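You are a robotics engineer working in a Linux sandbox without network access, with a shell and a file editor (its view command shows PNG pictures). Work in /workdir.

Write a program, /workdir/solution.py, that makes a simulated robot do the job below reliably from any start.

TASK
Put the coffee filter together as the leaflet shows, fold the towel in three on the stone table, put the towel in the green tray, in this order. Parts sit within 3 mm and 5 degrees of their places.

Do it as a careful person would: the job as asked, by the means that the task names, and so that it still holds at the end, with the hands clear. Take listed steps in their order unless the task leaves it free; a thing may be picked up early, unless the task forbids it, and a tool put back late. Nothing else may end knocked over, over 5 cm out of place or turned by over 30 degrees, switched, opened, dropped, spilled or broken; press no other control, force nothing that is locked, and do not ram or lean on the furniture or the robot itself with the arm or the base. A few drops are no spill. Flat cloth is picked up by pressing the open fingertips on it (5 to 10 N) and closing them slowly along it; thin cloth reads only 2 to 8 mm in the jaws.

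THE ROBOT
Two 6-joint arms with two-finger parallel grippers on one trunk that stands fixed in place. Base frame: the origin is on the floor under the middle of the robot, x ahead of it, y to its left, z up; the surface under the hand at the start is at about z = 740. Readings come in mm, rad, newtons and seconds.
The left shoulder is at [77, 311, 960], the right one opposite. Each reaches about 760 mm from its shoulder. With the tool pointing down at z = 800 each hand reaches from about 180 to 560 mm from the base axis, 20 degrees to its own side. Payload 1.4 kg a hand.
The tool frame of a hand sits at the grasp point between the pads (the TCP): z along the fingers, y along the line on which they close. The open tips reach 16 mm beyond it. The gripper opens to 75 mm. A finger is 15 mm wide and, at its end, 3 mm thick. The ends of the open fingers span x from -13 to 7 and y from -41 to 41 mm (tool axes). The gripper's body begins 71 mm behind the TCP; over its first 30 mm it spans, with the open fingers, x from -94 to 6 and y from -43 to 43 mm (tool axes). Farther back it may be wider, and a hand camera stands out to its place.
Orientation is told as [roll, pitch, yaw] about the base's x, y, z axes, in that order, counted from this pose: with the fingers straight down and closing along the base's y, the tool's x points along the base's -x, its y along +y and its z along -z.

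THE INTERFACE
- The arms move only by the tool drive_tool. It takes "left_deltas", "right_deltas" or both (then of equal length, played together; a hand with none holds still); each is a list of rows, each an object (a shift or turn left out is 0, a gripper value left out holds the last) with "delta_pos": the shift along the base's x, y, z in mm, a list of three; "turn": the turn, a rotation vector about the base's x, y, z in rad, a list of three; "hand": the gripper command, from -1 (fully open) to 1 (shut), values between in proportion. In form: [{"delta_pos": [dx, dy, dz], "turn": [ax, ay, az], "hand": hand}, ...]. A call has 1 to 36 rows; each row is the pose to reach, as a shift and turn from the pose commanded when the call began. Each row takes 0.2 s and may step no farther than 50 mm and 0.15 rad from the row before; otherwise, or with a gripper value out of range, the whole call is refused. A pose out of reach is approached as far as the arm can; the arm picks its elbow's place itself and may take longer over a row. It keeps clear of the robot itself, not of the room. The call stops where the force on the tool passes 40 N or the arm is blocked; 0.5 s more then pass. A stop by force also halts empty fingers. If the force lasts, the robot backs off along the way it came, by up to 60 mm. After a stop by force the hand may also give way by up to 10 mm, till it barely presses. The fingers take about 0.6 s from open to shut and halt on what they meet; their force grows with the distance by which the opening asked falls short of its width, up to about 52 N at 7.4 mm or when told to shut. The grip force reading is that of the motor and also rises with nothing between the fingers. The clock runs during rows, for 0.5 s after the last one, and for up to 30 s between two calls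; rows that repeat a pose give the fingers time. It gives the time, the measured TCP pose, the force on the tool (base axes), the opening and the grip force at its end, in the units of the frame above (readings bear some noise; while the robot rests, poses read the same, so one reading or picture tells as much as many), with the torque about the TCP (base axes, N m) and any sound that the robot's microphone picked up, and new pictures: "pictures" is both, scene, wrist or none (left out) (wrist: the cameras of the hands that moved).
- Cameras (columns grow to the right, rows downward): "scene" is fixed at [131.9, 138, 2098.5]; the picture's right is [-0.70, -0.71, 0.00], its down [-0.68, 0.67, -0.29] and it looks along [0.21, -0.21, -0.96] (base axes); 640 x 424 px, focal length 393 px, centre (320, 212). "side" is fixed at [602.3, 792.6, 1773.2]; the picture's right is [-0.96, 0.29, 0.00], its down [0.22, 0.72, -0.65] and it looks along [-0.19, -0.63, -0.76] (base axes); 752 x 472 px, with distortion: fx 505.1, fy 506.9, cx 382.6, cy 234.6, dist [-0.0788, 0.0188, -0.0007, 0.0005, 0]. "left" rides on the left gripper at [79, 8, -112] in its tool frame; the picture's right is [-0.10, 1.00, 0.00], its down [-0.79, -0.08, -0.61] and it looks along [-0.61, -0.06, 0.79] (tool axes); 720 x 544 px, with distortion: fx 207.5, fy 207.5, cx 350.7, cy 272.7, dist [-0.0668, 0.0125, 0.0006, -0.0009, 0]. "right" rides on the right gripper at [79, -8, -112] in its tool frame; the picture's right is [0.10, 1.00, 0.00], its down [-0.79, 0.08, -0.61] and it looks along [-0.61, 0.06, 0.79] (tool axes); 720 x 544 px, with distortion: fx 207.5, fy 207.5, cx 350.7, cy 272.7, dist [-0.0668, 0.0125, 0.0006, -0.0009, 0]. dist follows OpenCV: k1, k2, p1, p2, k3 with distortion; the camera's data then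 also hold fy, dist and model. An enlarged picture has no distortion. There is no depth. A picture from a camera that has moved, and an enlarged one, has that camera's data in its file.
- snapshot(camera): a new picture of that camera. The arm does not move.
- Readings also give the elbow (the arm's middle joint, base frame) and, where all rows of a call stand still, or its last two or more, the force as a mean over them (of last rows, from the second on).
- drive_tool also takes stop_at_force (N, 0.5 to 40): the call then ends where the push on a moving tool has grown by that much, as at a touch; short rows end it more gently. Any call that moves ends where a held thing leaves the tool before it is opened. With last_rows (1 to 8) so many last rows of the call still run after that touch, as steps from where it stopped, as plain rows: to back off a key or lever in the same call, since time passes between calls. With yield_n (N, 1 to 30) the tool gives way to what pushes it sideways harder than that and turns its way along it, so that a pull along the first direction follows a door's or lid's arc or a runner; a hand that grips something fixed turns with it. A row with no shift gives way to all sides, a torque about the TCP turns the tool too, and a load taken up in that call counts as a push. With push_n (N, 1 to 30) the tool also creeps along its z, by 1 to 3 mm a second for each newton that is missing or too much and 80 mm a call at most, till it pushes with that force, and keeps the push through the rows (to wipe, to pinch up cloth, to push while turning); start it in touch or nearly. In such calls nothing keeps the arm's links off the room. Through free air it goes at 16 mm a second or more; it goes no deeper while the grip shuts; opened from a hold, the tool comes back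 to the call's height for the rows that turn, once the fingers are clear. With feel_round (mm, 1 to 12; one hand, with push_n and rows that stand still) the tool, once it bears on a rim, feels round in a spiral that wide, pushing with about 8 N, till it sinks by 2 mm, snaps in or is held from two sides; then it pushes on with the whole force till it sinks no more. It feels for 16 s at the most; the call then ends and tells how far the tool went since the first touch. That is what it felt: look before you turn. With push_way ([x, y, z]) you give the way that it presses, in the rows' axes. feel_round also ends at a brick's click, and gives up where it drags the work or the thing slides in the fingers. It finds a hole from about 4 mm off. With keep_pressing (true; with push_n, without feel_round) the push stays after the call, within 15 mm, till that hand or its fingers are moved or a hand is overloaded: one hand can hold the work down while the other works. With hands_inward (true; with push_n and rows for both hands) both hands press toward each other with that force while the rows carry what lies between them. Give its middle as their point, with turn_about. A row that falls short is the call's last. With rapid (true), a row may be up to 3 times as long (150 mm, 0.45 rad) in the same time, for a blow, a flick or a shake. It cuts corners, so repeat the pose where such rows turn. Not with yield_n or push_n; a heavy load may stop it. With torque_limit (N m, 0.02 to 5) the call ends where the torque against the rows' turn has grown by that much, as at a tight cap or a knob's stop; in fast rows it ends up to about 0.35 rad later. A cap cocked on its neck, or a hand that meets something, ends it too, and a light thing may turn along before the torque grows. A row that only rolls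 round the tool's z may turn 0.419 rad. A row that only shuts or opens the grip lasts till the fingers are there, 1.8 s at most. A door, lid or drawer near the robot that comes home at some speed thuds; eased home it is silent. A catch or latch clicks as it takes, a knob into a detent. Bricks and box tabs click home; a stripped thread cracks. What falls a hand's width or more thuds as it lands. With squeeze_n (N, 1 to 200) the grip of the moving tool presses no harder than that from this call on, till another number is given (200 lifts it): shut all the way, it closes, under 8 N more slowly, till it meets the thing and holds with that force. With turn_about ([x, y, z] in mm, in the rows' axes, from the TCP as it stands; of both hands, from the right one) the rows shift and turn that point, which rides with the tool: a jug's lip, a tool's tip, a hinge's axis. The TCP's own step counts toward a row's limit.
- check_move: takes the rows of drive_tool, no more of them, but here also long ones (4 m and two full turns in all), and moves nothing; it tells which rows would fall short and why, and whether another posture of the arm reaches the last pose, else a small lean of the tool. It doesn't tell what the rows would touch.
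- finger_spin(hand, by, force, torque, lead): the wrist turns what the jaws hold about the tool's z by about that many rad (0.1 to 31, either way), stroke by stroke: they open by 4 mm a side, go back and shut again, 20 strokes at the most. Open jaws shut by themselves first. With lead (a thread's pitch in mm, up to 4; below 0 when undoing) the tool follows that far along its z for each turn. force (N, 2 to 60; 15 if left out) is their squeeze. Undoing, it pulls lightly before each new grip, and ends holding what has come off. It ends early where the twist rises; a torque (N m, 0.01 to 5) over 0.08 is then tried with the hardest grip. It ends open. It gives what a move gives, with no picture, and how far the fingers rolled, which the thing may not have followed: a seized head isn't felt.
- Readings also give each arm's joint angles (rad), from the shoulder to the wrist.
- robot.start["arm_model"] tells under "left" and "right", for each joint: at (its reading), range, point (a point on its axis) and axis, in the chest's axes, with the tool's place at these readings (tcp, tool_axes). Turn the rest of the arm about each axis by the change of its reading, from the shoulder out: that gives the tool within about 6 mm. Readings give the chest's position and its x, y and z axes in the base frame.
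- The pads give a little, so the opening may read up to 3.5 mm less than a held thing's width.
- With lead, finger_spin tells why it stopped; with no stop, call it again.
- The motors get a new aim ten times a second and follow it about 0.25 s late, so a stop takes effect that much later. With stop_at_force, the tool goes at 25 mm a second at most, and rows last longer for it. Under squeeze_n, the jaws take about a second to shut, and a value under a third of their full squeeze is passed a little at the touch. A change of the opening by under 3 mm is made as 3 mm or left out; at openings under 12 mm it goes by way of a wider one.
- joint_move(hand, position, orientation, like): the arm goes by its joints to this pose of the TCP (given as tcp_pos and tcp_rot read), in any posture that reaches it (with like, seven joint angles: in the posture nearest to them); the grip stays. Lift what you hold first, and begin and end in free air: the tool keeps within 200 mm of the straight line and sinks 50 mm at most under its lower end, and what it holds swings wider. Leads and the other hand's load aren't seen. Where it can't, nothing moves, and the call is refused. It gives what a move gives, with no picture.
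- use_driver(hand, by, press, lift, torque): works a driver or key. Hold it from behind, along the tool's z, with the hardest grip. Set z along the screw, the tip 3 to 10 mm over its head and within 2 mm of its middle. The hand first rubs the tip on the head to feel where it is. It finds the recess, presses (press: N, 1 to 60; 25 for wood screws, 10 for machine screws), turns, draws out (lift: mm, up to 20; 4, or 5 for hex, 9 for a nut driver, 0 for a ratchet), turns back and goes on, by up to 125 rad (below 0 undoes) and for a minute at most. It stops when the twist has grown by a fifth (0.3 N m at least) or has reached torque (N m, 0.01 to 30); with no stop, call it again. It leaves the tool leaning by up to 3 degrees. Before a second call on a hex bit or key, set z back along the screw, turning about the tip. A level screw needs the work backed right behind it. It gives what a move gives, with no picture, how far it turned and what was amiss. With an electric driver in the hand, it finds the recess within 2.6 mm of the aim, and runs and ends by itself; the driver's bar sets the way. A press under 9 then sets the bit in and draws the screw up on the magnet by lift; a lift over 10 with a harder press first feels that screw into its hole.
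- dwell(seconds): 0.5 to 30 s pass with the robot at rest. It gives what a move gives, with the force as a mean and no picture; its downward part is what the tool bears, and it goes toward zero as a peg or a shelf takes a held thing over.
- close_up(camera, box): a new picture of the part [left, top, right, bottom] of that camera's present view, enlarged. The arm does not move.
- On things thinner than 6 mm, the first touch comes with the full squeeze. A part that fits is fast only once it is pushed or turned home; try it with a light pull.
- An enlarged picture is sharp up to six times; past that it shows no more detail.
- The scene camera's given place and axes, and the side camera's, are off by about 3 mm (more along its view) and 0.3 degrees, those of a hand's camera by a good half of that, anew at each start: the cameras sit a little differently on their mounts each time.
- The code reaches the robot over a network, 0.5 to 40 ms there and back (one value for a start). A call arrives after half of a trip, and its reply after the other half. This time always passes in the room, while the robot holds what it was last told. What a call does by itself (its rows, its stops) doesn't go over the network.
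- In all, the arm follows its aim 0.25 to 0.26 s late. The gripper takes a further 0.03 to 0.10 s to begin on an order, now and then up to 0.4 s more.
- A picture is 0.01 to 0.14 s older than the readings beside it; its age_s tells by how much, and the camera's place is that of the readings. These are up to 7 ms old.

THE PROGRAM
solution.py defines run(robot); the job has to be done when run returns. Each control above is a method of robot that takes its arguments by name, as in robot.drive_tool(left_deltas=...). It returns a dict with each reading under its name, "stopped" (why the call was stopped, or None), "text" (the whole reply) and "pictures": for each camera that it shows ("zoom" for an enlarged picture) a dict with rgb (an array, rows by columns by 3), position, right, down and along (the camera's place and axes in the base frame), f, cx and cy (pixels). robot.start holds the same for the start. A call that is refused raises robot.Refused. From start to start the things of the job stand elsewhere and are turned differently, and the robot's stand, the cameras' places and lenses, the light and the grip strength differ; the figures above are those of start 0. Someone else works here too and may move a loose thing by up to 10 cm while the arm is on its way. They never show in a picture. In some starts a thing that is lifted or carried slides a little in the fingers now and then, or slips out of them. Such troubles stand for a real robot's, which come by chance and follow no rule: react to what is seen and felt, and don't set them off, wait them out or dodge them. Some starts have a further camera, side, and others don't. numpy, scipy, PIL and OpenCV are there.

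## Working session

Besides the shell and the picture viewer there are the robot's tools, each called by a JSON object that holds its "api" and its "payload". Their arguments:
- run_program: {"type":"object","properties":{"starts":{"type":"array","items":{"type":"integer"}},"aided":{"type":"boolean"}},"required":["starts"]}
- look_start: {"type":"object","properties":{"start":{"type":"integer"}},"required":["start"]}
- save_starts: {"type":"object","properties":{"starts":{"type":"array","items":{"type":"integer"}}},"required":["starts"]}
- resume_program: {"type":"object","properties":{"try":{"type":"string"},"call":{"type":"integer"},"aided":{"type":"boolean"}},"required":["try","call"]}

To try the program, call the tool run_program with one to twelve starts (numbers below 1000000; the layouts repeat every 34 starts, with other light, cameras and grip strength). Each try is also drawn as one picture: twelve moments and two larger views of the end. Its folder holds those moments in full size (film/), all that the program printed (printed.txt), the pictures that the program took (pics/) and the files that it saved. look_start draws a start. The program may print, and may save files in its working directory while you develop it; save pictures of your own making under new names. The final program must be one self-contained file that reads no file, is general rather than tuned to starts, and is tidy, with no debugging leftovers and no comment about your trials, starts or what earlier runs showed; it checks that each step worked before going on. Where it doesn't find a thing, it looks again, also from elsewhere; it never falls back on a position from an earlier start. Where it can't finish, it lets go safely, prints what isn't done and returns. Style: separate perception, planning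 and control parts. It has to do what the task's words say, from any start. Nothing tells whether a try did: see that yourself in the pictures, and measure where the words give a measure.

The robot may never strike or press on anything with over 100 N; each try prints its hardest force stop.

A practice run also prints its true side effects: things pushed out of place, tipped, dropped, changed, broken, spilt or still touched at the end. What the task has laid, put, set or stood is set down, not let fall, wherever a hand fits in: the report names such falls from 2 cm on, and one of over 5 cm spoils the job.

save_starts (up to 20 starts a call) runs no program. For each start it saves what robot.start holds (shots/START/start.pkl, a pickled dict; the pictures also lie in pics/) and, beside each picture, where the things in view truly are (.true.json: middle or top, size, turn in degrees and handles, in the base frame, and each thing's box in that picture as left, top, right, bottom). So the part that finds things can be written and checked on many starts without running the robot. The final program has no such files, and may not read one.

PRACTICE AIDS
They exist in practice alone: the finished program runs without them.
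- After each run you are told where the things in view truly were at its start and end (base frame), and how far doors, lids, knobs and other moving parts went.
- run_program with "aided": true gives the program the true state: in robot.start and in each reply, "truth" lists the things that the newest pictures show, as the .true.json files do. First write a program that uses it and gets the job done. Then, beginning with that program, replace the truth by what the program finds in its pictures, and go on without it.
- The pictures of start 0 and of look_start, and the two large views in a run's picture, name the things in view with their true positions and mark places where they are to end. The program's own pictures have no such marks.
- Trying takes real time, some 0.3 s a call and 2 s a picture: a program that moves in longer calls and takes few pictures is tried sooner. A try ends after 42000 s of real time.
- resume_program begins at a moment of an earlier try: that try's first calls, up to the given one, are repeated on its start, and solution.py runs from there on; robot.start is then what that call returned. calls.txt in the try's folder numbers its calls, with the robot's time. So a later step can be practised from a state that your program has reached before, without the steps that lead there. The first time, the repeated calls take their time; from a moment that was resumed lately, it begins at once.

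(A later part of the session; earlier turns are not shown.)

```bash
cd /workdir; cat src/a_head.py src/f_plan.py src/fa_plan_filter.py
```

```text
"""Assemble the coffee filter, fold the towel in three and lay it in the green tray.

Lengths are in mm, angles in rad, and places in the robot's base frame.
"""
import copy
import itertools

import cv2
import numpy as np
from scipy import ndimage
from scipy.spatial.transform import Rotation

TABLE_Z = 740.0
BOARD_SIZE, BOARD_Z = (300.0, 130.0), TABLE_Z + 8
TRAY_SIZE, TRAY_RIM_Z, TRAY_FLOOR_Z = (340.0, 180.0), TABLE_Z + 22, TABLE_Z + 4
TOWEL_LENGTH, TOWEL_WIDTH = 380.0, 280.0
FULL_OPENING, FINGERTIP = 75.0, np.array([-3.0, 0.0, 16.0])
SIDES = ("left", "right")
UP = np.array([0.0, 0.0, 1.0])


class Failure(Exception):
    """A step could not be done."""


# ======================================================================== planning: ways for the hands

CAMERA = np.array([79.0, 0.0, -112.0])
HAND_BALLS = np.array([(-3, 0, 5), (-25, 0, -30), (-42, 0, -114), CAMERA, (-44, 0, -150), (-44, 0, -200),
                       (-44, 0, -240)], float)
BALL_RADII = np.array([30, 35, 65, 28, 42, 45, 45, 40, 40, 40, 40, 42], float)
SHADE_RADII = np.r_[BALL_RADII[:len(HAND_BALLS)], 60, 58, 55, 48, 42, 45, 45, 55, 70, 82]
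TRAVEL_Z = 935.0


def arm_balls(arm, position, axes):
    """The middles of the balls that cover the hand, its camera and the forearm."""
    hand = position[..., None, :] + np.swapaxes(axes @ HAND_BALLS.T, -1, -2)
    return np.concatenate([hand, arm.kinematics.forearm(position, axes)], axis=-2)


def arm_gap(arms, poses):
    """The least gap between the arms in these poses; an arm without poses stays where it is."""
    left, right = (arm_balls(arms[side], *poses.get(side, arms[side].aim)) for side in SIDES)
    gaps = np.linalg.norm(left[..., None, :] - right[..., None, :, :], axis=-1) - BALL_RADII - BALL_RADII[:, None]
    return np.nanmin(gaps)


def behind_robot(arms, eye, xy):
    """Which points on the table these arms and their platform hide from an eye."""
    rays = at(xy, TABLE_Z) - eye
    hidden = platform_space(eye + rays * max(eye[2] - 850, 0) / (eye[2] - TABLE_Z)) < 0
    rays /= np.linalg.norm(rays, axis=-1, keepdims=True)
    for arm in arms:
        upper_arm = np.linspace(*arm.kinematics.chain(arm.angles)[2][1:3], 5)
        for ball, radius in zip(np.r_[arm_balls(arm, *arm.pose), upper_arm] - eye, SHADE_RADII):
            hidden |= rays @ ball > np.sqrt(ball @ ball - radius ** 2)
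    return hidden


def outside(*excesses):
    """The distance from a box, given by how far a point lies beyond each of its faces."""
    excess = np.array(np.broadcast_arrays(*excesses))
    return np.linalg.norm(np.maximum(excess, 0), axis=0) + np.minimum(excess.max(axis=0), 0)


def platform_space(xy):
    """How far points on the table are from being under the robot's platform."""
    return outside(xy[..., 0] - 160, abs(xy[..., 1]) - 425)


def table_frame(tray, board):
    """The part of the table that may be used. The tray and the board stand side by side along its front edge."""
    frame = Rect((tray.middle + board.middle) / 2, angle_of(board.middle - tray.middle) - np.pi / 2, 0, 0)
    return Rect(frame.point(65, 0), frame.angle, 500, norm(board.middle - tray.middle) + 500)


class Room:
    """The space on and over the table. Posts are what stands up from it: x, y, radius and top."""

    def __init__(self, table, tray, board, posts):
        self.table, self.tray, self.board, self.posts = table, tray, board, list(posts)

    def bare(self):
        return Room(self.table, self.tray, self.board, [])

    def floor_space(self, xy):
        """How far points on the table are from its bounds and from all that stands on it."""
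        return np.min([-self.table.distance(xy), self.tray.distance(xy), self.board.distance(xy),
                       self.post_space(xy)], axis=0)

    def finger_space(self, xy):
        """The same for a fingertip, which may also go into the tray but keeps wider of its rim."""
        return np.min([15 - self.table.distance(xy), abs(self.tray.distance(xy) + 2) - 12, self.board.distance(xy),
                       self.post_space(xy)], axis=0)

    def tray_space(self, xy):
        """The same for the rim of the tray, which may go farther back beside the leaflet."""
        along, across = np.moveaxis(self.table.local(xy), -1, 0)
        return np.min([along + 275, 400 - along, self.table.width / 2 + 25 - abs(across),
                       outside(280 - along, -60 - across), self.board.distance(xy), self.post_space(xy) - 10], axis=0)

    def post_space(self, xy):
        return np.min([np.linalg.norm(xy[..., :2] - post[:2], axis=-1) - post[2] for post in self.posts], axis=0)

    def ball_space(self, arm, balls):
        """The least gap between an arm's balls and the table, leaflet, walls, own stand and posts."""
        x, y, z = np.moveaxis(balls, -1, 0)
        along, across = np.moveaxis(self.table.local(balls), -1, 0)
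        gaps = [z - TABLE_Z + 1000 * (np.arange(len(BALL_RADII)) < 2), 470 - along, outside(265 - along, z - 1020),
                across + self.table.width / 2 + 15, outside(x - 150, abs(y) - 420, z - 850)]
        for px, py, radius, top in self.posts + [(*arm.kinematics.base, 62.0, 1000.0)]:
            gaps.append(outside(np.hypot(x - px, y - py) - radius, z - top))
        return np.min(np.min(gaps, axis=0) - BALL_RADII, axis=-1)


def stance(xy, z, yaw, roll=0.0):
    """Where the fingertips are, and how the hand is turned and rolled; its tilt is left to the planner."""
    return np.array([xy[0], xy[1], z, yaw, roll], float)


def at_height(place, z):
    """A stance over or under another."""
    return np.r_[place[:2], z, place[3:]]


def cheapest_chain(costs, change):
    """The choices, one for each stage, with the least sum of their costs and of those of each change of choice."""
    total, links = costs[0], []
    for cost in costs[1:]:
        links.append(np.argmin(total + change, axis=1))
        total = np.min(total + change, axis=1) + cost
    chosen = [int(total.argmin())]
    for link in links[::-1]:
        chosen.insert(0, link[chosen[0]])
    return chosen


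class Route:
    """Tool poses that take the fingertips of one or both hands, in step, through their stances.

    lack is the most by which a pose falls short of room or reach. With an endless step only the
    stances themselves are judged.
    """

    TILTS = np.arange(-0.5, 1.31, 0.05)
    MARGIN = 14.0

    def __init__(self, room, arms, ways, step=45.0, best_tilt=0.1):
        self.room, self.arms, self.best_tilt = room, arms, best_tilt
        rows, first_tilts = {}, {}
        for side in ways:
            position, axes = arms[side].aim
            roll, pitch, yaw = angles_of(axes)
            rows[side], first_tilts[side] = [np.r_[position + axes @ FINGERTIP, yaw, roll]], -pitch
        for goals, size in zip(zip(*ways.values()), np.broadcast_to(step, len(next(iter(ways.values()))))):
            moves = [goal - rows[side][-1] for side, goal in zip(ways, goals)]
            count = int(np.ceil(max(max(norm(move[:3]) / size, 375 * norm(move[3:]) / size, 0.5) for move in moves)))
            for side, move in zip(ways, moves):
                rows[side] += [rows[side][-1] + move * (i + 1) / count for i in range(count)]
        self.poses, self.tilts, self.lack = {}, {}, 0.0
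        for side in ways:
            self.choose_tilts(side, np.array(rows[side][1:]), first_tilts[side], 1000 / np.max(step))
        self.arm_gap = arm_gap(arms, self.poses)
        self.lack = max(self.lack, min(self.MARGIN + 3, arm_gap(arms, {}) - 3) - self.arm_gap)

    def choose_tilts(self, side, stances, first, stiffness):
        """The smoothest outward tilts near the best one with which the arm reaches the stances and keeps clear."""
        arm = self.arms[side]
        axes = attitude(stances[:, 4:], -self.TILTS, stances[:, 3:4])
        positions = stances[:, None, :3] - axes @ FINGERTIP
        lack = np.nan_to_num(np.maximum(self.MARGIN - self.room.ball_space(arm, arm_balls(arm, positions, axes)), 0))
        lack += 3.0 * ~arm.reaches(positions, axes) + 100.0 * ~arm.reaches(positions, axes, 0.0)
        change = stiffness * (self.TILTS[:, None] - self.TILTS) ** 2
        costs = [stiffness * (self.TILTS - first) ** 2, *(10 * lack + abs(self.TILTS - self.best_tilt))]
        chosen = cheapest_chain(costs, change)[1:]
        index = np.arange(len(stances)), np.array(chosen)
        self.poses[side], self.tilts[side] = (positions[index], axes[index]), self.TILTS[chosen]
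        self.lack = max(self.lack, float(lack[index].max()))

    def paths(self, openings=None):
        return {side: [(p, r, openings and openings[side]) for p, r in zip(*poses)]
                for side, poses in self.poses.items()}


# ======================================================================== planning: the filter

PAD = np.array([-2.0, 0.0, 9.0])
CLEARANCE = 35.0
PLATFORM_X, PLATFORM_Z = 175.0, 858.0


def jaw_width(kind):
    return min(kind.grip_width + 22, FULL_OPENING)


def slips(held):
    """Where a part, given in the tool's frame, may be after it has slid or swung between the pads."""
    slides = np.arange(0, held.kind.height - held.kind.grip_level + 4, 7)
    for slide, swing in itertools.product(slides, (0, -0.25, 0.25, -0.5, 0.5)):
        turn = rotation([0, swing, 0])
        yield held.moved(turn, PAD - turn @ (PAD + slide * held.axis))


def is_firm(held):
    """Whether a part, given in the tool's frame, still lies deep enough between the pads."""
    kind = held.kind
    return (PAD - held.point(kind.grip_level)) @ held.axis < min(kind.height - kind.grip_level + 0.5, 9)


def post_gap(points, posts):
    """The distance of points from the posts and from the robot's platform."""
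    x, y, z = np.moveaxis(points, -1, 0)
    gaps = [outside(np.hypot(x - px, y - py) - radius, z - top) for px, py, radius, top in posts]
    return np.min(gaps + [outside(x - PLATFORM_X, z - PLATFORM_Z)], axis=0)


def hand_gap(position, axes, opening, posts):
    """The least gap round a hand with its jaws at this opening."""
    half = opening / 2
    balls = np.array([(-3, half + 1, 9, 8), (-5, half + 2, -10, 11), (-10, half + 2, -38, 17), (-22, half + 2, -22, 12),
                      (-45, half + 2, -48, 16), (-20, 25, -88, 24), (-72, 25, -88, 24), (-42, 0, -125, 62),
                      (*CAMERA, 28)])
    balls = np.r_[balls, balls * [1, -1, 1, 1]]
    middles = position[..., None, :] + np.swapaxes(axes @ balls[:, :3].T, -1, -2)
    return np.min(post_gap(middles, posts) - balls[:, 3], axis=-1)


def in_sight(position, axes, point, posts):
    """Whether the camera of a hand in this pose has a free view of a point."""
    eye = position + axes @ CAMERA
    ray = point + (eye - point)[..., None, :] * np.linspace(0.1, 0.9, 17)[:, None]
    return post_gap(ray, [post for post in posts if norm(point[:2] - post[:2]) > 20]).min(axis=-1) > 3


class FilterPlanner:
    """Chooses the cup's site, and how the hand is turned to take and to set each part."""

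    TILTS = np.arange(-0.6, 1.11, 0.1)[:, None]
    TURNS = np.linspace(-1.8, 1.8, 19)

    def __init__(self, room, arms):
        self.room, self.arms, self.board = room, arms, room.board
        self.arm = min(arms.values(), key=lambda arm: norm(arm.kinematics.base - room.board.middle))

    def freedom(self, kind, grips, axes, others):
        """For each attitude, the room round a hand with its pads at these points; -inf where it has none."""
        worth, posts = [], [other.post() for other in others]
        for grip in grips:
            position = grip - axes @ PAD
            space = np.nan_to_num(self.room.ball_space(self.arm, arm_balls(self.arm, position, axes)))
            room = np.minimum(hand_gap(position, axes, jaw_width(kind), posts), space - 3)
            worth.append(np.where(self.arm.reaches(position, axes) & (room > 0), np.minimum(room, 12), -np.inf))
        return np.min(worth, axis=0)

    def holds(self, part, others, lift):
        """Hand attitudes on a part, by tilt and turn, and the worth of each from its seat up to lift."""
        yaws = self.arm.kinematics.bearing(part.centre) + self.TURNS
        axes = turn_onto(UP, part.axis) @ attitude(0.0, -self.TILTS, yaws)
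        grips = [part.point(part.kind.grip_level + level) for level in (0.0, lift)]
        watched = in_sight(grips[1] - axes @ PAD, axes, part.centre, [other.post() for other in others])
        return axes, (self.freedom(part.kind, grips, axes, others) + 6 * watched
                      - 20 * abs(self.TILTS - 0.3) - 2 * abs(self.TURNS))

    def grasps(self, part, goal, others):
        """Pairs of attitudes in which the hand takes a part and sets it in its goal, the best first."""
        under = [other for other in others if norm((other.centre - goal.centre)[:2]) < 20]
        entry = max([other.point(other.kind.height)[2] - goal.point(0)[2] for other in under] + [0.0])
        take, take_worth = self.holds(part, others, CLEARANCE)
        give, give_worth = self.holds(goal, [other for other in others if other not in under], entry + CLEARANCE)
        worth = take_worth + give_worth.max(axis=1, keepdims=True)
        if under:
            worth[(self.TILTS[:, 0] < 0.15) | (self.TILTS[:, 0] > (0.75 if part.kind is CHAMBER else 0.55))] = -np.inf
        order = zip(*np.unravel_index(np.argsort(-worth, axis=None), worth.shape))
        return [(take[i, j], give[i, give_worth[i].argmax()]) for i, j in order if np.isfinite(worth[i, j])]

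    def rightings(self, part, others):
        """Moves that stand a fallen part up, the best first, then those that lay it across the arm's reach for that.

        A move gives the attitudes in which the hand takes the part and sets it down, and where the pads then are.
        """
        kind, kinematics, moves = part.kind, self.arm.kinematics, []
        grip, tilts, turns = part.point(kind.grip_level), np.arange(-1.0, 1.01, 0.1)[:, None], np.linspace(-1.4, 1.4, 5)
        take_turns = wrap(angle_of(part.axis) + [0, np.pi] - kinematics.bearing(grip))
        takes = attitude(0.0, -tilts, kinematics.bearing(grip) + take_turns)
        take_worth = self.freedom(kind, [grip + rise * UP for rise in (0, 40, 80)], takes, others) - 6 * abs(tilts)
        tipping = np.arctan2(kind.radius, kind.grip_level)
        levels = kind.radius * np.sin(part.tilt), max(kind.grip_level, 20), kind.grip_level + 60
        for spot in [spot for spot in self.spots(part, others) if self.board.distance(spot.centre) < -32][::8]:
            gives = attitude(0.0, -tilts, kinematics.bearing(spot.centre) + turns)
            laid, stood = (self.freedom(kind, map(spot.point, levels[first:]), gives, others) - 6 * abs(tilts)
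                           - abs(norm(spot.centre[:2] - kinematics.base) - 350) / 15 for first in (0, 1))
            for i, j in np.argwhere(np.isfinite(take_worth) & (abs(take_turns) < 2.0)):
                lean = np.arccos(np.clip(gives[..., 2, :] @ (part.axis @ takes[i, j]), -1, 1))
                across = (abs(lean - part.tilt) < 0.05) & (abs(turns) > 1.3)
                worth = np.select([lean < 0.72 * tipping, across], [stood - 22 * lean / tipping, laid - 100], -np.inf)
                worth += take_worth[i, j] - 4 * abs(turns - take_turns[j])
                best = np.unravel_index(worth.argmax(), worth.shape)
                height = max(kind.grip_level * np.cos(lean[best]), 0) + kind.radius * np.sin(lean[best])
                moves.append((worth[best], takes[i, j], gives[best], spot.point(height)))
        return [move[1:] for move in sorted(moves, key=by_worth, reverse=True) if np.isfinite(move[0])]

    def ground(self, xy):
        return BOARD_Z if self.board.distance(xy) < 0 else TABLE_Z

    def standing(self, kind, xy):
        return Part(kind, at(xy, self.ground(xy) + kind.level))

    def likeness(self, part, foot):
        """How well a fit shows, and how well its height suits a part with its foot so high over the ground."""
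        ground = part.point(0) - foot * UP
        on_board = (part.tilt < 0.07 or foot) and self.board.distance(ground) < 3
        error = part.lowest - foot - (BOARD_Z if on_board else TABLE_Z)
        return part.seen - (error / 12) ** 2 - (part.tilt > 0.5)

    def stands_firm(self, cup):
        """Whether the cup stands level and clear of the board's edge, even if it is nudged outward."""
        outward = heading(self.arm.kinematics.bearing(cup.centre))
        edges = self.board.distance(cup.point(0)[:2] + np.outer([0, 10], outward))
        return cup.tilt < 0.06 and (edges.max() < -14 or edges.min() > 30)

    def can_build(self, cup, others):
        """Whether the hand can set the other parts on the cup where it stands, and see its rim meanwhile."""
        tilts, bearing = abs(self.TILTS[:, 0] - 0.35) < 0.2, self.arm.kinematics.bearing(cup.centre)
        near_rim = cup.centre - at(CUP.radius * heading(bearing), 0)
        return (self.stands_firm(cup) and in_sight(cup.centre + 70 * UP, attitude(0.0, -0.4, bearing), near_rim, [])
                and all(np.isfinite(self.holds(seated(kind, cup), others, CLEARANCE + 25)[1][tilts]).any()
                        for kind in (CHAMBER, LID)))

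    def drawback(self, cup):
        """How far a site is from the arm's steadiest reach, and how much it is in the towel's way."""
        xy = cup.point(0)[:2]
        lane_side = np.sign(self.board.local(self.room.tray.middle)[1])
        return max(abs(norm(xy - self.arm.kinematics.base) - 360) - 50, 0) + max(lane_side * self.board.local(xy)[1], 0)

    def spots(self, part, others):
        """A part as it would stand on the free spots of the board, the nearest or, for the cup, the best first."""
        def cost(spot):
            site = 8 * self.drawback(spot) - 2 * min(-self.board.distance(spot.centre), 35) if part.kind is CUP else 0
            return site + norm((spot.point(0) - part.point(0))[:2])

        spots = [self.standing(part.kind, xy) for xy in self.board.point(*np.mgrid[-125:126:8, -40:41:8].reshape(2, -1))
                 if all(norm(xy - other.post()[:2]) > other.post()[2] + part.post()[2] + 15 for other in others)]
        return sorted(spots, key=cost)

    def look_routes(self, point, z, others):
        """Routes to poses from which the hand's camera looks down on a point at a slant, from several sides."""
        bearing, posts = self.arm.kinematics.bearing(point), [other.post() for other in others]
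        for turn in (0, 0.8, -0.8, 1.5, -1.5):
            for back in (10, 60, -30, 110):
                way = [stance(point[:2] - back * heading(bearing + turn), z, bearing + turn)]
                route = Route(self.room, self.arms, {self.arm.side: way}, 45.0, 0.25)
                if route.lack <= 0 and in_sight(*(poses[-1] for poses in route.poses[self.arm.side]), point, posts):
                    yield route
                    break


def seated(kind, cup):
    """A part of this kind in its place on the cup."""
    return Part(kind, cup.point(kind.seat + kind.level), cup.axis)
```

```bash
cd /workdir; cat src/fb_plan_towel.py src/fc_plan_tray.py
```

```text
# ======================================================================== planning: the towel

THIRD = TOWEL_LENGTH / 3
CORNER_HANG_Z, HEM_HANG_Z = TABLE_Z + 470, TABLE_Z + TOWEL_LENGTH + 5
NEAR, NARROW, SHORT_SPAN = -2 * THIRD, 195.0, TOWEL_WIDTH + 25
LEANS = (0, 0.5, 0.8)
OTHER = {"left": "right", "right": "left"}


def hang_depth(span):
    """How far the towel hangs from two corners held this far apart."""
    return TOWEL_LENGTH if span < SHORT_SPAN else TOWEL_LENGTH * TOWEL_WIDTH / (span + 45)


class Pinch:
    """A pinch at the towel's outline.

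    The inner finger lands on the cloth and stays there; the outer one lands beside the cloth, a little
    lower, and sweeps the edge up against it. A narrow tip is taken between both fingers.
    """

    GAP, BITE, INSET = 8.0, 28.0, 16.0

    def __init__(self, edge, yaw):
        self.edge, self.yaw = edge, yaw
        jaws = left_of(heading(yaw))
        if abs(edge.outward @ jaws) < 0.6:
            self.width, self.roll, self.sweep, self.xy = 62.0, 0.0, np.zeros(2), edge.point - 28 * edge.outward
        else:
            outer, thick = np.sign(edge.outward @ jaws), edge.layers > 1
            bite = self.BITE if edge.flat else 42.0 if thick else 40.0
            self.width, self.roll = self.GAP + bite, -outer * (0.22 if thick else 0.06)
            self.sweep = -outer * jaws * self.width / 2 * (edge.flat or thick)
            self.xy = edge.point - outer * jaws * (bite - self.GAP) / 2
            if edge.flat:
                self.xy = self.xy - edge.body * (STRIPE_INSET - self.INSET)

    def shifted(self, way):
        other = copy.copy(self)
        other.xy = self.xy + way
        return other

    def again(self):
        """The pinch for another try: farther into flat cloth, else as for an edge of several layers."""
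        if self.edge.flat:
            return self.shifted(-6 * self.edge.outward)
        other = Pinch(Edge(self.edge.point, self.edge.outward, layers=2), self.yaw)
        return other.shifted(self.xy - other.xy)

    def at(self, z):
        return stance(self.xy, z, self.yaw, self.roll)

    def way(self):
        return [self.at(z) for z in (TRAVEL_Z, TABLE_Z + 45, TABLE_Z + 8)]


class TowelPlanner:
    """Chooses where to take the towel, and its ways over the lane between the tray and the board."""

    def __init__(self, room, rig):
        self.room, self.rig, self.arms = room, rig, rig.arms
        self.missed = []
        self.lane = self.find_lane()
        self.tail_lines = {side: self.lane and self.tail_line(side) for side in SIDES}

    def fits(self, ways, step=np.inf, gap=-np.inf):
        route = Route(self.room, self.arms, ways, step)
        return route.lack <= 0 and route.arm_gap > gap and (
            step == np.inf or route.arm_gap > 100 or self.rig.is_clear(route.paths()))

    def hold(self, side, xy, z, yaw, roll=0.0):
        """The stance of a hand that carries cloth. Far to the side of its shoulder it leans, to reach farther."""
        aside = (xy - self.arms[side].kinematics.base) @ left_of(heading(yaw))
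        lean = np.clip((aside - np.clip(aside, -330, 330)) / 150, -1, 1) * np.interp(z - TABLE_Z, (0, 1, 400), LEANS)
        return stance(xy, z, yaw, max(lean, roll, key=abs))

    def abreast(self, places, lane=None):
        """Ways of both hands side by side through places (along, aside, z, span)."""
        lane = lane or self.lane
        return {side: [self.hold(side, lane.point(along, aside + arm.sign * span / 2), z, lane.angle)
                       for along, aside, z, span in places] for side, arm in self.arms.items()}

    def through(self, side, places):
        """A way of one hand through places (xy, z), facing away from its shoulder."""
        return {side: [stance(xy, z, self.arms[side].kinematics.bearing(xy)) for xy, z in places]}

    def first_fit(self, choices, step=np.inf):
        ways = next((ways for ways in choices if self.fits(ways, step)), None)
        if ways is None:
            raise Failure("the hands have no room to lay the towel")
        return ways

    def straight_lanes(self):
        """Strips between the tray and the board, each with its worth."""
        table, tray, board = self.room.table, self.room.tray, self.room.board
        along = np.arange(-2 * THIRD - 20, 21, 20.0)
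        for far, aside, turn in itertools.product(range(45, 130, 20), range(-150, 151, 10), (0, -0.08, 0.08)):
            lane = Rect(table.point(far, aside), table.angle + turn, 0, 0)
            points = lane.point(along, 0 * along)
            width = 2 * min(tray.distance(points).min() + 12, board.distance(points).min() - 12)
            if width > TOWEL_WIDTH + 20 and abs(lane.middle[1]) < 260:
                drawback = 0.25 * abs(lane.middle[1]) + 200 * abs(turn) + 0.3 * abs(far - 85)
                yield min(width, 400) - drawback - max(lane.middle[0] - 575, 0), lane

    def slanting_lanes(self):
        """The same for a robot that stands at a slant to the table: strips with room for the tray beyond them."""
        room, bases = self.room, [arm.kinematics.base for arm in self.arms.values()]
        for angle, *middle in itertools.product(np.arange(0, 0.51, 0.1), range(440, 561, 20), range(-280, 1, 20)):
            lane = Rect(middle, angle, 0, 0)
            towel = Rect(lane.point(10 - THIRD, 0), angle, 2 * THIRD + 20, TOWEL_WIDTH).outline()
            space = min(2 * room.floor_space(towel).min() + 25,
                        room.tray_space(Rect(lane.point(-10, 0), angle + np.pi / 2, *TRAY_SIZE).outline()).min())
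            places = (-260, 0, HEM_HANG_Z + 15, 250), (-150, 0, TABLE_Z, TOWEL_WIDTH + 110)
            if space > 0 and self.fits(self.abreast(places, lane)):
                yield min(space, 40) - 0.6 * max(norm(lane.middle - base) for base in bases), lane

    def find_lane(self):
        """The roomiest strip for the towel that both hands reach, or None. Its middle is where the far edge lies."""
        places = (45, 0, HEM_HANG_Z, NARROW), (10, 0, TABLE_Z, NARROW + 40), (-2 * THIRD, 0, TABLE_Z + 1, NARROW)
        for lanes in (self.straight_lanes, self.slanting_lanes):
            for _, lane in sorted(lanes(), key=by_worth, reverse=True)[:150]:
                if self.fits(self.abreast(places, lane)):
                    return lane
        return None

    def pinches(self, side, edge, exact=False):
        """The pinches that this hand can make at an edge, the best first."""
        arm, found = self.arms[side], []
        bearing = arm.kinematics.bearing(edge.point)
        slants = {0: 0.0} if exact or edge.flat else {0: 0.0, 0.5: 0.5, -0.5: 0.5}
        if edge.flat and not exact:
            slants[0.5 * np.sign(edge.outward @ left_of(edge.body))] = 0.4
        if edge.breadth < 36 and not edge.flat:
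            slants = {np.pi / 2: 0.0, np.pi / 2 + 0.4: 0.3, np.pi / 2 - 0.4: 0.3, 0: 0.6}
        for slant, flip in itertools.product(slants, (0, np.pi)):
            pinch = Pinch(edge, bearing + wrap(angle_of(edge.outward) - np.pi / 2 + slant + flip - bearing))
            fingers = pinch.xy + np.outer([-1, 1], left_of(heading(pinch.yaw))) * (pinch.width / 2 + 5)
            astride = np.ptp(np.sign(self.room.tray.distance(fingers))) > 0
            if abs(pinch.yaw - bearing) < 2.0 and self.room.finger_space(fingers).min() > 5 and not astride:
                route = Route(self.room, self.arms, {side: [pinch.at(TABLE_Z)]}, np.inf)
                if route.lack <= 0:
                    tilt = route.tilts[side][-1]
                    skid = 22 * max(tilt - 0.15, 0) * heading(pinch.yaw)
                    found.append((tilt + slants[slant] + 0.2 * abs(pinch.yaw - bearing), pinch.shifted(-skid)))
        return [pinch for _, pinch in sorted(found, key=by_worth)]

    def pinch_at(self, side, edge, other=None):
        """The best pinch at an edge, or None. With the other hand's stance, one from which both can lift."""
        for pinch in self.pinches(side, edge):
            if self.fits({side: pinch.way()}, 60.0, 30.0) and (other is None or any(
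                    map(self.fits, self.gathers({side: pinch.at(TABLE_Z), OTHER[side]: other}, HEM_HANG_Z, 215)))):
                return pinch
        return None

    def first_pinch(self, cloth):
        """The hand and the pinch most likely to take the towel by one corner alone."""
        def worth(choice):
            side, edge = choice
            striped = any(norm(corner.point - edge.point) < 40 for corner in cloth.corners)
            far = norm(edge.point - self.arms[side].kinematics.base)
            return (edge.flat + 0.4 * striped - edge.breadth / 40 + norm(edge.point - cloth.middle) / 150
                    - max(far - 520, 0) / 200 + 0.2 * (side == "left") - 3 * (self.tail_lines[side] is None)
                    - sum(norm(edge.point - point) < 30 for point in self.missed))

        for side, edge in sorted(itertools.product(SIDES, cloth.tips), key=worth, reverse=True):
            pinch = self.pinch_at(side, edge)
            if pinch:
                return side, pinch
        raise Failure("no hand can take the towel where it lies")

    def hem(self, cloth, sense):
        """A short edge that shows whole and points away from the robot (sense 1) or toward it (-1), or None."""
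        return next((hem for hem in cloth.hems
                     if sense * hem.frame.along @ self.lane.along > 0.8 and hem.overhang < 40), None)

    def side_pinches(self, edges, yaw):
        """The pinches that can be made together at the towel's left and right edges, with both hands facing one way."""
        pinches = {side: pinch for side, edge in edges.items() for pinch in self.pinches(side, edge, True)
                   if abs(wrap(pinch.yaw - yaw)) < 0.1}
        ways = {side: pinch.way() + [pinch.shifted(pinch.sweep).at(TABLE_Z)] for side, pinch in pinches.items()}
        return pinches if ways and self.fits(ways, 60.0) else {}

    def hem_pull(self, side, pinch):
        """The way on which one hand draws a hem by its corner to its place in the lane."""
        goal = self.lane.point(-20, self.arms[side].sign * (TOWEL_WIDTH / 2 - Pinch.BITE))
        return {side: [self.hold(side, goal, TABLE_Z + 14, self.lane.angle)]}

    def gathers(self, stances, z, span):
        """Ways from these stances up and round till the hands stand abreast; they differ in when the hands turn."""
        left, right = (stances[side] for side in SIDES)
        middle, apart = (left + right)[:2] / 2, (left - right)[:2]
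        turn = wrap(self.lane.angle + np.pi / 2 - angle_of(apart))
        level = max(left[2], right[2], TABLE_Z + 170)
        shares = (0.0, 0.2, 0.4, 0.6, 0.8, 1.0)
        for aside, *timing in itertools.product((0, -40, 40), *[(1.0, 0.3, 3.0)] * 2):
            ways = {}
            for (side, start), power in zip(stances.items(), timing):
                spread = self.arms[side].sign * unit(apart) * np.clip(NARROW - norm(apart), 0, 30) / 2
                ways[side] = [np.r_[start[:2] + spread, max(start[2], TABLE_Z + 70), start[3:]]]
                for u in shares:
                    width = max(norm(apart) + u * u * (span - norm(apart)), min(norm(apart) + 30 + 150 * u, NARROW))
                    half = heading(angle_of(apart) + u * turn) * width / 2
                    xy = middle + u * (self.lane.point(-90, aside) - middle) + self.arms[side].sign * half
                    yaw = start[3] + u ** power * (self.lane.angle - start[3])
                    ways[side].append(self.hold(side, xy, level + u * (z - level), yaw, (1 - u) * start[4]))
            yield ways

    def lays(self, span):
        """Ways that lay the towel toward the robot from two holds this far apart."""
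        depth = hang_depth(span)
        nears = NEAR + np.arange(-25 * (span < SHORT_SPAN), 61, 28)
        for near, low, aside, far in itertools.product(nears, (40, 100),
                                                       (0, -30, 30, -60, -90, -120), (130, 90, 45, 0)):
            if self.room.table.distance(self.lane.point(near, aside + span / 2)) < 25:
                yield self.abreast([(far, aside, TABLE_Z + depth + 20, span),
                                    (near, aside, TABLE_Z + max(depth - 270, low), span)])

    def forward_lays(self, span):
        """Ways that lay the towel away from the robot by a short edge; first those that leave room for the tray."""
        def is_cramped(end):
            packet = Rect(self.lane.point(end - 250, 0), self.lane.angle + np.pi / 2, TOWEL_WIDTH, THIRD)
            return self.room.tray_space(tray_dock(packet, self.room).outline()).min() < 17

        lays = [(near, near + length) for length in (360, 330, 300) for near in range(-300, -149, 20)]
        for near, end in sorted(lays, key=lambda lay: is_cramped(lay[1] + 15)):
            yield self.abreast([(near, 0, HEM_HANG_Z + 15, span), (end, 0, TABLE_Z + 110, span)])

    def zigzag(self, hem, span):
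        """The ways that fold the towel back to its near hem and forward again, a third each time."""
        frame = Rect(hem.frame.middle, hem.frame.angle + np.pi, 0, 0)
        places = (THIRD + 10, 228), (-5, 105), (35, 85), (80, 42), (THIRD - Pinch.INSET, 12)
        return {side: [self.hold(side, frame.point(along, sign * span / 2), TABLE_Z + height, wrap(frame.angle))
                       for along, height in places] for side, sign in zip(SIDES, (1, -1))}

    def leans(self, stances):
        """Ways in which the hands keep their holds but lean and turn outward, to leave room between them."""
        for leans in itertools.product((0.45, 0.25, 0.0), (-0.45, -0.25, 0.0)):
            yield {side: [self.hold(side, stances[side][:2], stances[side][2], self.lane.angle + lean, -lean)]
                   for side, lean in zip(SIDES, leans)}

    def lookouts(self, side, xy):
        """Places from which a free hand sees the table round a point."""
        arm = self.arms[side]
        for aside, back in ((40, 0), (80, 20), (120, 50), (160, 90), (200, 130)):
            spot = xy + arm.sign * aside * self.lane.across - back * heading(arm.kinematics.bearing(xy))
            yield self.through(side, [(spot, TRAVEL_Z)])

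    def over_stand(self, side, swings):
        """Places over the robot's stand where a hand is swung outward by so much, or inward."""
        arm = self.arms[side]
        return (self.through(side, [(arm.kinematics.base + 135 * heading(arm.sign * swing), TABLE_Z + 280)])
                for swing in swings)

    def tail_line(self, side):
        """Where one hand can let the towel hang and where to it then draws it, away from the other hand; or None."""
        arm, lines = self.arms[side], []
        for along, aside, angle in itertools.product(range(-160, 41, 40), range(-150, 61, 30), np.arange(1.4, 3, 0.25)):
            first = self.lane.point(along, arm.sign * aside)
            last = first + 285 * heading(self.lane.angle + arm.sign * angle)
            points = np.linspace(first, last, 7)
            space = min(self.room.floor_space(points[:5]).min() + 20, self.room.post_space(points).min() - 50,
                        -self.room.table.distance(last) - 10)
            reach = max(norm(first - self.arms[OTHER[side]].kinematics.base), norm(first - arm.kinematics.base) - 90)
            if space > 0:
                lines.append((2 * min(space, 100) - max(reach - 470, 0) - 20 * abs(angle - 2.1), first, last))
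        for _, first, last in sorted(lines, key=by_worth, reverse=True)[:80]:
            if self.fits(self.through(side, [(first, CORNER_HANG_Z), (last, TABLE_Z + 250), (last, TABLE_Z + 30)])):
                return first, last
        return None

    def next_pinch(self, cloth, stances, ages):
        """With the towel laid out from both hands: the hand that is to take a new corner and its pinch, or None.

        Best is a corner of the upper layer that shares a short edge with the one in the other hand.
        A hold that has come to nothing several times may be on several layers, and is given up.
        """
        def worth(choice):
            side, edge = choice
            way = stances[OTHER[side]][:2] - edge.point
            partners = unit(way) @ edge.outward < -0.85 and abs(norm(way) - TOWEL_WIDTH + 50) < 70
            return partners + edge.corner + 2 * uncovered[edge] + 0.1 * ages[side] + norm(way) / 800

        uncovered = {edge: cloth.uncovered(edge) for edge in cloth.corners
                     if min(norm(edge.point - hold[:2]) for hold in stances.values()) > 100}
        sides = [side for side in SIDES if ages[OTHER[side]] < max(3, ages[side] + 1)]
        for side, edge in sorted(itertools.product(sides, uncovered), key=worth, reverse=True):
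            pinch = self.pinch_at(side, edge, stances[OTHER[side]])
            if pinch:
                return side, pinch
        return None

    def packet(self, cloth):
        """The rectangle of the folded towel, with its length pointing left and its width toward the robot."""
        box = cloth.box()
        return Rect(box.middle, self.lane.angle + np.pi / 2 + wrap(box.angle - self.lane.angle - np.pi / 2, np.pi),
                    box.length, box.width)

    @staticmethod
    def grip_inset(cloth, packet):
        """How far in from the far side of the folded towel the fingers cover both the lower fold and the upper hem."""
        stripe = max(cloth.stripes, key=lambda stripe: stripe.length)
        hem = packet.width / 2 + packet.local(stripe.middle)[1] - STRIPE_INSET
        fold = 0 if hem > 6 else max(1.2 * (packet.width - THIRD - 2), 0)
        return max(fold + 15, hem + 9)

    def draw_in(self, packet, inset, inward):
        """The pinches at the far corners of the folded towel, and the ways that draw it over the rim into the tray.

        The bottom layer hangs on the fold that is held, and nothing leaves the ground by more than the rim needs.
        """
        tray = self.room.tray
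        tray = Rect(tray.middle, packet.angle + wrap(tray.angle - packet.angle, np.pi), *TRAY_SIZE)
        edges = {side: Edge(packet.point(arm.sign * (packet.length / 2 - inward), inset - packet.width / 2),
                            arm.sign * packet.along, layers=3) for side, arm in self.arms.items()}
        pinches, ways = self.side_pinches(edges, packet.angle - np.pi / 2), {}
        for side, pinch in pinches.items():
            first = pinch.xy + pinch.sweep + 8 * edges[side].outward
            last = tray.point(packet.local(first)[0], packet.local(edges[side].point)[1] - 4)
            ways[side] = [self.hold(side, first + u * (last - first), TABLE_Z + height, pinch.yaw, (1 - u) * pinch.roll)
                          for u, height in ((0.04, 40), (0.25, 54), (0.75, 48), (1.0, 16))]
        return pinches, ways


# ======================================================================== planning: the tray and the board

TRAY_GAP = 28.0


def tray_dock(packet, room):
    """The tray's place beyond the folded towel, nearer to it or shifted sideways as far as the room asks."""
    docks = [Rect(packet.point(-aside, -(packet.width + TRAY_SIZE[1]) / 2 - gap), packet.angle, *TRAY_SIZE)
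             for aside in (*range(0, 81, 10), -15, -30, -45) for gap in (TRAY_GAP, TRAY_GAP - 8)]
    return max(docks, key=lambda dock: min(room.tray_space(dock.outline()).min(), 18))


class TrayErrand:
    """The tray's trip round the folded towel to just beyond it, and home again.

    Only there do both hands reach it. The right hand slides it by its left rim, which comes to face the towel.
    Where the passage is too narrow for that, it carries the tray over the towel. While the towel is folded anew,
    the tray waits at an outpost: its home, unless that is under the robot's platform.
    """

    DETOURS = np.mgrid[-300:301:20, -300:301:20].reshape(2, -1).T
    LIFT = 36.0

    def __init__(self, tray, packet, table):
        self.home = Rect(tray.middle, table.angle + wrap(tray.angle - table.angle, np.pi), *TRAY_SIZE)
        self.half_turned = (self.home.angle + packet.angle) / 2
        hidden = platform_space(self.home.middle) < 100
        self.outpost = Rect(self.home.point(170 * hidden, 0), self.home.angle, *TRAY_SIZE)

    @staticmethod
    def space(room, middles, angle, towel, carried):
        """The room round the tray at these places. A tray that is carried may be over the towel, off the platform."""
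        tray = Rect((0, 0), angle, *TRAY_SIZE)
        outlines = middles[:, None] + tray.outline()
        beside = np.inf
        if towel:
            beside = np.c_[towel.distance(outlines), tray.distance(towel.corners() - middles[:, None])].min(axis=1) - 8
        if carried:
            beside = np.maximum(beside - 40, platform_space(outlines).min(axis=1))
        return np.minimum(room.tray_space(outlines).min(axis=1), beside)

    def course(self, room, goal, towel, carried):
        """Places that lead the tray to a goal by a short and roomy way while it turns evenly, and the least room."""
        start = np.r_[room.tray.middle, self.half_turned + wrap(room.tray.angle - self.half_turned, np.pi)]
        line = np.linspace(start, np.r_[goal.middle, goal.angle], 5 + int(5 * abs(goal.angle - start[2])))
        spaces = np.array([self.space(room, place[:2] + self.DETOURS, place[2], towel, carried) for place in line])
        costs = 8.0 * np.maximum(30 - spaces, 0) ** 2
        costs[[0, -1]] = np.where(self.DETOURS.any(axis=1), np.inf, 0)
        chosen = cheapest_chain(costs, np.sum((self.DETOURS[:, None] - self.DETOURS) ** 2, axis=-1))
        return ([Rect(place[:2] + detour, place[2], *TRAY_SIZE) for place, detour in zip(line, self.DETOURS[chosen])],
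                spaces[np.arange(len(line)), chosen][2:-1].min())

    def ways(self, course, carried):
        """The hand's stances along a course for several grips on the rim, each with the grip's lever."""
        steps = [(place, 0.0) for place in course]
        if carried:
            free = list(itertools.takewhile(lambda place: platform_space(place.outline()).min() > 8, course[::-1]))
            steps[len(course) - len(free) + 1:-1] = [(place, self.LIFT) for place in free[::-1]]
        for grip in range(-120, 121, 40):
            yield abs(grip), [stance(place.point(grip, TRAY_SIZE[1] / 2 - 1.5), TRAY_FLOOR_Z + 6 + lift, place.angle)
                              for place, lift in steps]

    def move(self, planner, goal, towel):
        """The way and the steady tilt of the hand that takes the tray to a goal, past the towel if given; or None."""
        for carried, margin in ((False, 6), (True, 0)):
            (course, space), moves = self.course(planner.room, goal, towel, carried), []
            for lever, way in self.ways(course, carried) if space > margin else ():
                tilts = Route(planner.room, planner.arms, {"right": way}, np.inf).tilts["right"]
                tilt = tilts[abs(tilts - 0.1).argmax()]
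                moves.append((abs(tilt) + lever / 300, way, tilt))
            for _, way, tilt in sorted(moves, key=by_worth):
                if planner.fits({"right": [at_height(way[0], TRAVEL_Z)] + way}, 60.0):
                    return way, tilt
        return None


def board_strokes(room, arms, board, goal):
    """Strokes (hand, first and last stance) with which fingertips on the table push the board sideways to a goal.

    The right hand guides it with both fingers; where that cannot get behind it, the left one nudges it with one.
    Both keep as near as they may to the weight of the stack, which stands at the board's near end.
    """
    board, goal = (Rect(place.middle, room.table.angle + wrap(place.angle - room.table.angle, np.pi), *BOARD_SIZE)
                   for place in (board, goal))
    sense, half = np.sign(board.local(goal.middle)[1]), BOARD_SIZE[1] / 2
    stack = -abs(room.board.local(room.posts[0])[0])
    for gap in (100, 115, 130):
        first, last = (stance(place.point(stack + gap, -sense * (half + play)), TABLE_Z, place.angle + np.pi / 2)
                       for place, play in ((board, 20), (goal, 4)))
        if norm(first[:2] - arms["right"].kinematics.base) < 622:
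            yield "right", first, last
    for gap in (55, 35, 15, -5) if sense < 0 else ():
        finger = board.point(stack + gap, half + 16)
        yaw = arms["left"].kinematics.bearing(finger)
        first = stance(finger + 41 * left_of(heading(yaw)), TABLE_Z, yaw)
        yield "left", first, first - stance(90 * goal.across, 0, 0)


def board_stroke(room, arms, board, goal):
    """The first such stroke that has room, or None. The stack goes along with the board."""
    return next(((side, first, last) for side, first, last in board_strokes(room, arms, board, goal)
                 if Route(room, arms, {side: [first]}, np.inf).lack <= 0
                 and Route(room.bare(), arms, {side: [last]}, np.inf).lack <= 0), None)


def board_aside(room, arms):
    """The place farthest to the left to which the board can be pushed and from which it can be fetched back."""
    board = room.board
    places = (Rect(board.middle + shift * room.table.across, board.angle, *BOARD_SIZE) for shift in range(230, 60, -15))
    return next((place for place in places
                 if board_stroke(room, arms, board, place) and board_stroke(room, arms, place, board)), board)


def lies_at(place, goal, tolerance):
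    """Whether a rectangle stands within so many mm of another all round."""
    return goal.distance(place.corners()).max() < tolerance
```

```bash
cd /workdir; cat src/k_cloth.py src/h_job.py src/n_run.py
```

```text
# ======================================================================== control: cloth

class ClothHands:
    """Pinching and carrying cloth."""

    WIDE, EMPTY, FULL_PINCH = 45.0, 0.55, 1.15

    def __init__(self, bench):
        self.bench, self.rig, self.arms = bench, bench.rig, bench.rig.arms

    def tip(self, side):
        position, axes = self.arms[side].pose
        return position + axes @ FINGERTIP

    def stance(self, side):
        roll, _, yaw = angles_of(self.arms[side].aim[1])
        return stance(self.tip(side), self.tip(side)[2], yaw, roll)

    def raised(self, side, z):
        """The hand's stance, at this height if that is higher."""
        return at_height(self.stance(side), max(self.tip(side)[2], z))

    def span(self):
        return norm(self.tip("left") - self.tip("right"))

    def tension(self):
        """The pull between the hands, as the swing joints feel it, which have the least friction."""
        swings = {side: left_of(heading(arm.kinematics.bearing(self.tip(side)))) for side, arm in self.arms.items()}
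        shares = np.array([swings[side] @ unit(self.tip(OTHER[side]) - self.tip(side))[:2] for side in SIDES])
        return shares @ [swings[side] @ self.arms[side].force[:2] for side in SIDES] / (shares @ shares)

    def holding(self, sides=SIDES):
        return [side for side in sides if self.EMPTY < self.arms[side].opening < 28]

    def carry(self, ways, step=40.0, openings=None, best_tilt=0.1, **options):
        """Follow the ways, also after the cloth has slipped; tells whether the hands got to the ends."""
        route = Route(self.bench.room, self.arms, ways, step, best_tilt)
        if route.lack > Route.MARGIN:
            raise Failure("there is no clear way for the hands")
        paths = route.paths(openings)
        for _ in range(4):
            if self.rig.play(paths, **options):
                return True
            if self.rig.stopped or not self.rig.cut_short:
                break
            gaps = sum(np.linalg.norm([p for p, _, _ in path] - self.arms[side].pose[0], axis=1)
                       for side, path in paths.items())
            paths = {side: path[int(gaps.argmin()):] for side, path in paths.items()}
        return False

    def press(self, widths, shifts, squeeze):
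        """Press the fingertips down while the fingers go through these openings."""
        for _ in range(4):
            self.rig.stand(widths, shifts, push_n=7.0, push_way=[0, 0, -1], squeeze_n=squeeze)
            if not self.rig.cut_short:
                break
            widths, shifts = {side: [0.0, 0.0] for side in widths}, None

    def close(self, pinches):
        """Close the fingers slowly along the cloth, and harder where it has not yet folded up between them."""
        self.rig.settle({side: self.arms[side].aim for side in pinches}, 2.0, 1)
        shares = np.r_[np.zeros(8), np.linspace(0, 1, 8)]
        self.press({side: pinch.width * (1 - shares) for side, pinch in pinches.items()},
                   {side: np.outer(np.r_[shares[1:], 1], at(pinch.sweep, 0)) for side, pinch in pinches.items()}, 15.0)
        stiff = [side for side, pinch in pinches.items() if self.arms[side].opening > 8 or pinch.edge.layers > 1]
        if stiff:
            self.press({side: [0.0] * 2 for side in stiff}, None, 32.0)

    def pinch(self, pinches):
        """Make the pinches; gives the hands that then hold cloth."""
        if not self.carry({side: pinch.way() for side, pinch in pinches.items()}, (45.0, 40.0, 14.0),
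                          {side: pinch.width for side, pinch in pinches.items()}):
            self.rig.stand({side: [self.WIDE] for side in pinches})
            return []
        self.close(pinches)
        return [side for side in self.holding(pinches) if self.arms[side].opening > self.FULL_PINCH]

    def open_empty(self):
        """Open the hands that are shut on nothing, or on too little to be felt."""
        sides = [side for side in SIDES if self.arms[side].opening <= self.EMPTY]
        if sides:
            self.rig.stand({side: [self.WIDE] * 2 for side in sides})

    def wipe(self, side, outward, floor, places):
        """Loosen a grip and go through places (outward, height), as far out as there is room."""
        here = self.stance(side)
        space = self.bench.room.finger_space(here[:2] + np.outer(np.arange(12, 58), outward))
        reach = np.argmax(np.r_[space, -1] < 0)
        self.rig.stand({side: [max(self.arms[side].opening + 8, 14.0)] * 2})
        self.carry({side: [stance(here[:2] + min(out, reach) * outward, floor + height, *here[3:])
                           for out, height in places]}, 14.0)

    def smooth_out(self, floor=TABLE_Z):
        """Let go of the cloth's side edges and unroll them, each while the other hand holds the cloth in place."""
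        leftward, stroke = unit((self.tip("left") - self.tip("right"))[:2]), [(4, 7), (38, 7), (45, 38)]
        self.wipe("left", leftward, floor, stroke + [(-8, 42), (-8, 10)])
        self.rig.stand({"left": [None] * 4}, push_n=4.0, push_way=[0, 0, -1], keep_pressing=True)
        self.wipe("right", -leftward, floor, stroke)
        self.let_go(SIDES, 22.0)

    def slide(self, way, tilt):
        """Take the tray by its rim with the right hand and lead it along a way; tells whether it came along."""
        arm, width = self.arms["right"], 20.0
        approach = [at_height(way[0], z) for z in (TRAVEL_Z, TRAY_RIM_Z + 12)]
        self.carry({"right": approach}, (45.0, 35.0), {"right": width}, tilt)
        self.rig.settle({"right": arm.aim}, 1.5, 2)
        try:
            if not self.carry({"right": way[:1]}, 10.0, best_tilt=tilt, stop_at_force=14.0):
                return False
            self.rig.stand({"right": [0.0] * 2}, squeeze_n=50.0)
            eased = {"right": [at_height(place, place[2] + 2) for place in way]}
            return bool(self.holding(["right"]) and self.carry(eased, 25.0, best_tilt=tilt) and self.holding(["right"]))
        finally:
            self.let_go(["right"], width)

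    def shove(self, side, first, last):
        """Set a hand's open fingertips down and slide them from one stance to another, bearing lightly."""
        bearing = {"push_n": 3.0, "push_way": [0, 0, -1]}
        self.carry({side: [at_height(first, z) for z in (TRAVEL_Z, BOARD_Z + 40, BOARD_Z + 4)]},
                   (45.0, 40.0, 14.0), {side: FULL_OPENING})
        self.rig.settle({side: self.arms[side].aim}, 2.0, 1)
        self.rig.stand({side: [None] * 10}, **bearing)
        stroke = Route(self.bench.room.bare(), self.arms, {side: [at_height(last, self.tip(side)[2])]}, 6.0)
        self.rig.play(stroke.paths(), **bearing)
        self.rig.shift(side, (TRAVEL_Z - self.tip(side)[2]) * UP)

    def let_go(self, sides, width=WIDE):
        """Open the fingers so far, draw them up and open them wide."""
        self.rig.stand({side: [width] * 2 for side in sides})
        ways = {side: [self.raised(side, z) for z in (self.tip(side)[2] + 25, TRAVEL_Z)] for side in sides}
        self.rig.play(Route(self.bench.room, self.arms, ways, (15.0, 45.0)).paths())
        if width < self.WIDE:
            self.rig.stand({side: [self.WIDE] * 2 for side in sides})


# ======================================================================== the job: common steps

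SAFE_Z = TRAVEL_Z + FINGERTIP[2]


class Bench:
    """The rig and what is known of the table."""

    def __init__(self, rig):
        self.rig = rig
        self.table, self.slabs, self.posts, self.table_colours = None, {}, [], {}

    @property
    def room(self):
        return Room(self.table, self.slab("tray"), self.slab("board"), self.posts)

    def slab(self, name):
        return Rect(self.slabs[name][:2], self.slabs[name][2], *SLABS[name][0])

    def find_again(self, view):
        """Follow the tray and the board, with what stands on it, in a picture; tells whether one has moved."""
        board, moved = self.slab("board"), False
        for name in SLABS:
            place = find_slab(view, name, self.slabs[name])
            if place is not None and not lies_at(Rect(place[:2], place[2], *SLABS[name][0]), self.slab(name), 5):
                place[2] = self.slabs[name][2] + wrap(place[2] - self.slabs[name][2], np.pi)
                self.slabs[name], moved = place, True
        self.posts = [(*self.slab("board").point(*board.local(post)), *post[2:]) if board.distance(post) < 0 else post
                      for post in self.posts]
        return moved

    def rest_pose(self, side):
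        arm = self.rig.arms[side]
        return at(arm.kinematics.base + [115, 30 * arm.sign], 1030), attitude(0.0, -0.35, 0.0)

    def way_up(self, side):
        """A pose straight above the hand, clear of all that stands on the table."""
        arm = self.rig.arms[side]
        position, axes = arm.aim
        if position[2] >= SAFE_Z:
            return position, axes
        return np.array([max(position[0], 270.0), position[1], SAFE_Z]), axes

    def park(self, sides=SIDES):
        """Draw the hands back over the platform, out of the scene camera's view of the table."""
        for _ in range(4):
            away = [side for side in sides if norm(self.rig.arms[side].aim[0] - self.rest_pose(side)[0]) > 20]
            if not away or self.rig.move_all({side: [self.way_up(side), self.rest_pose(side)] for side in away}, 46.0):
                return
            self.part_hands()

    def part_hands(self):
        """Move the hands apart, each as far as it has room, when they are in each other's way."""
        apart = unit((self.rig.arms["left"].pose[0] - self.rig.arms["right"].pose[0]) * [1, 1, 0])
        for side, arm in self.rig.arms.items():
            position, axes = arm.pose
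            way = 30 * arm.sign * apart + 8 * UP
            if self.table is None or self.room.ball_space(arm, arm_balls(arm, position + way, axes)) > 5:
                self.rig.shift(side, way)

    def survey_poses(self, side):
        """Varied hand poses from which the camera sees the tray and the board."""
        arm = self.rig.arms[side]
        middle = np.mean([place[:2] for place in self.slabs.values()], axis=0)
        bearing = np.clip(arm.kinematics.bearing(middle), -0.85, 0.85)
        poses = []
        for swing, reach, z, tilt, turn in ((0.0, 290, 960, 0.05, 0.35), (-0.45, 330, 885, 0.0, -0.3),
                                            (-0.4, 420, 900, 0.0, 0.6), (-0.15, 510, 930, 0.4, 0.9),
                                            (0.1, 490, 940, 0.35, -0.1), (0.15, 400, 885, -0.1, -0.4),
                                            (0.1, 340, 900, 0.0, 0.8)):
            direction = bearing - arm.sign * swing
            position = at(arm.kinematics.base + reach * heading(direction), z)
            position[0] = max(position[0], 280.0)
            yaw = direction + arm.sign * turn
            tilt = max(tilt, arm.least_tilt(position, yaw, margin=0.15))
            if tilt < 1.0:
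                poses.append((position, attitude(0.0, -tilt, yaw)))
        return poses

    def find_slabs(self, scene):
        """Where the tray and the board roughly are: in a scene picture, or else as the hands see them."""
        self.slabs = {name: find_slab(scene, name) for name in SLABS}
        for side, arm in self.rig.arms.items():
            lost = [name for name in SLABS if self.slabs[name] is None]
            if lost:
                self.rig.move(side, at(arm.kinematics.base + [300, 0], 1080), attitude(0.0, -0.4, 0.0), step=46.0)
                view = self.rig.picture(side)
                self.slabs.update({name: find_slab(view, name) for name in lost})
                self.park([side])
        if any(place is None for place in self.slabs.values()):
            raise Failure("the tray or the board is not to be seen")

    def hand_shots(self, side):
        """Pictures from a hand's camera, each with the side, the joint readings and the friction's lean."""
        arm, shots = self.rig.arms[side], []
        for pose in self.survey_poses(side):
            self.rig.move(side, *pose, step=46.0)
            shots.append((self.rig.raw_picture(side), side, arm.joints, arm.lean))
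        self.table_colours[side] = np.median([table_colour(shot[0]) for shot in shots], axis=0)
        self.park([side])
        return shots

    def calibrate(self):
        """Find the tray and the board, and with them the errors of the arms and the scene camera."""
        rig = self.rig
        self.park()
        for _ in range(3):
            scene = rig.raw_picture("scene")
            self.table_colours["scene"] = table_colour(scene)
            self.find_slabs(scene)
            errors, rig.scene_error, self.slabs, misfit = calibrate(
                {side: arm.kinematics for side, arm in rig.arms.items()}, [scene],
                self.hand_shots("left") + self.hand_shots("right"), self.slabs)
            if all(len(gaps) > 30 and np.median(gaps) < 1.5 for gaps in misfit.values()):
                break
        else:
            raise Failure("the cameras do not agree on where things are")
        for side, arm in rig.arms.items():
            arm.errors = errors[side]
            arm.aim = arm.pose
        self.table = table_frame(self.slab("tray"), self.slab("board"))


# ======================================================================== the whole job

def run(robot):
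    bench = Bench(Rig(robot))
    to_do = ["put the coffee filter together", "fold the towel and put it in the tray"]
    try:
        bench.calibrate()
        coffee_filter = FilterJob(bench)
        coffee_filter.run()
        to_do.pop(0)
        TowelJob(bench).run()
        to_do = ["keep the coffee filter together"]
        coffee_filter.confirm()
        to_do = []
    except Failure as failure:
        print(f"Not done: {'; '.join(to_do)}. Reason: {failure}.")
    try:
        bench.park()
    except Failure as failure:
        print(f"The hands could not be drawn back: {failure}.")
```

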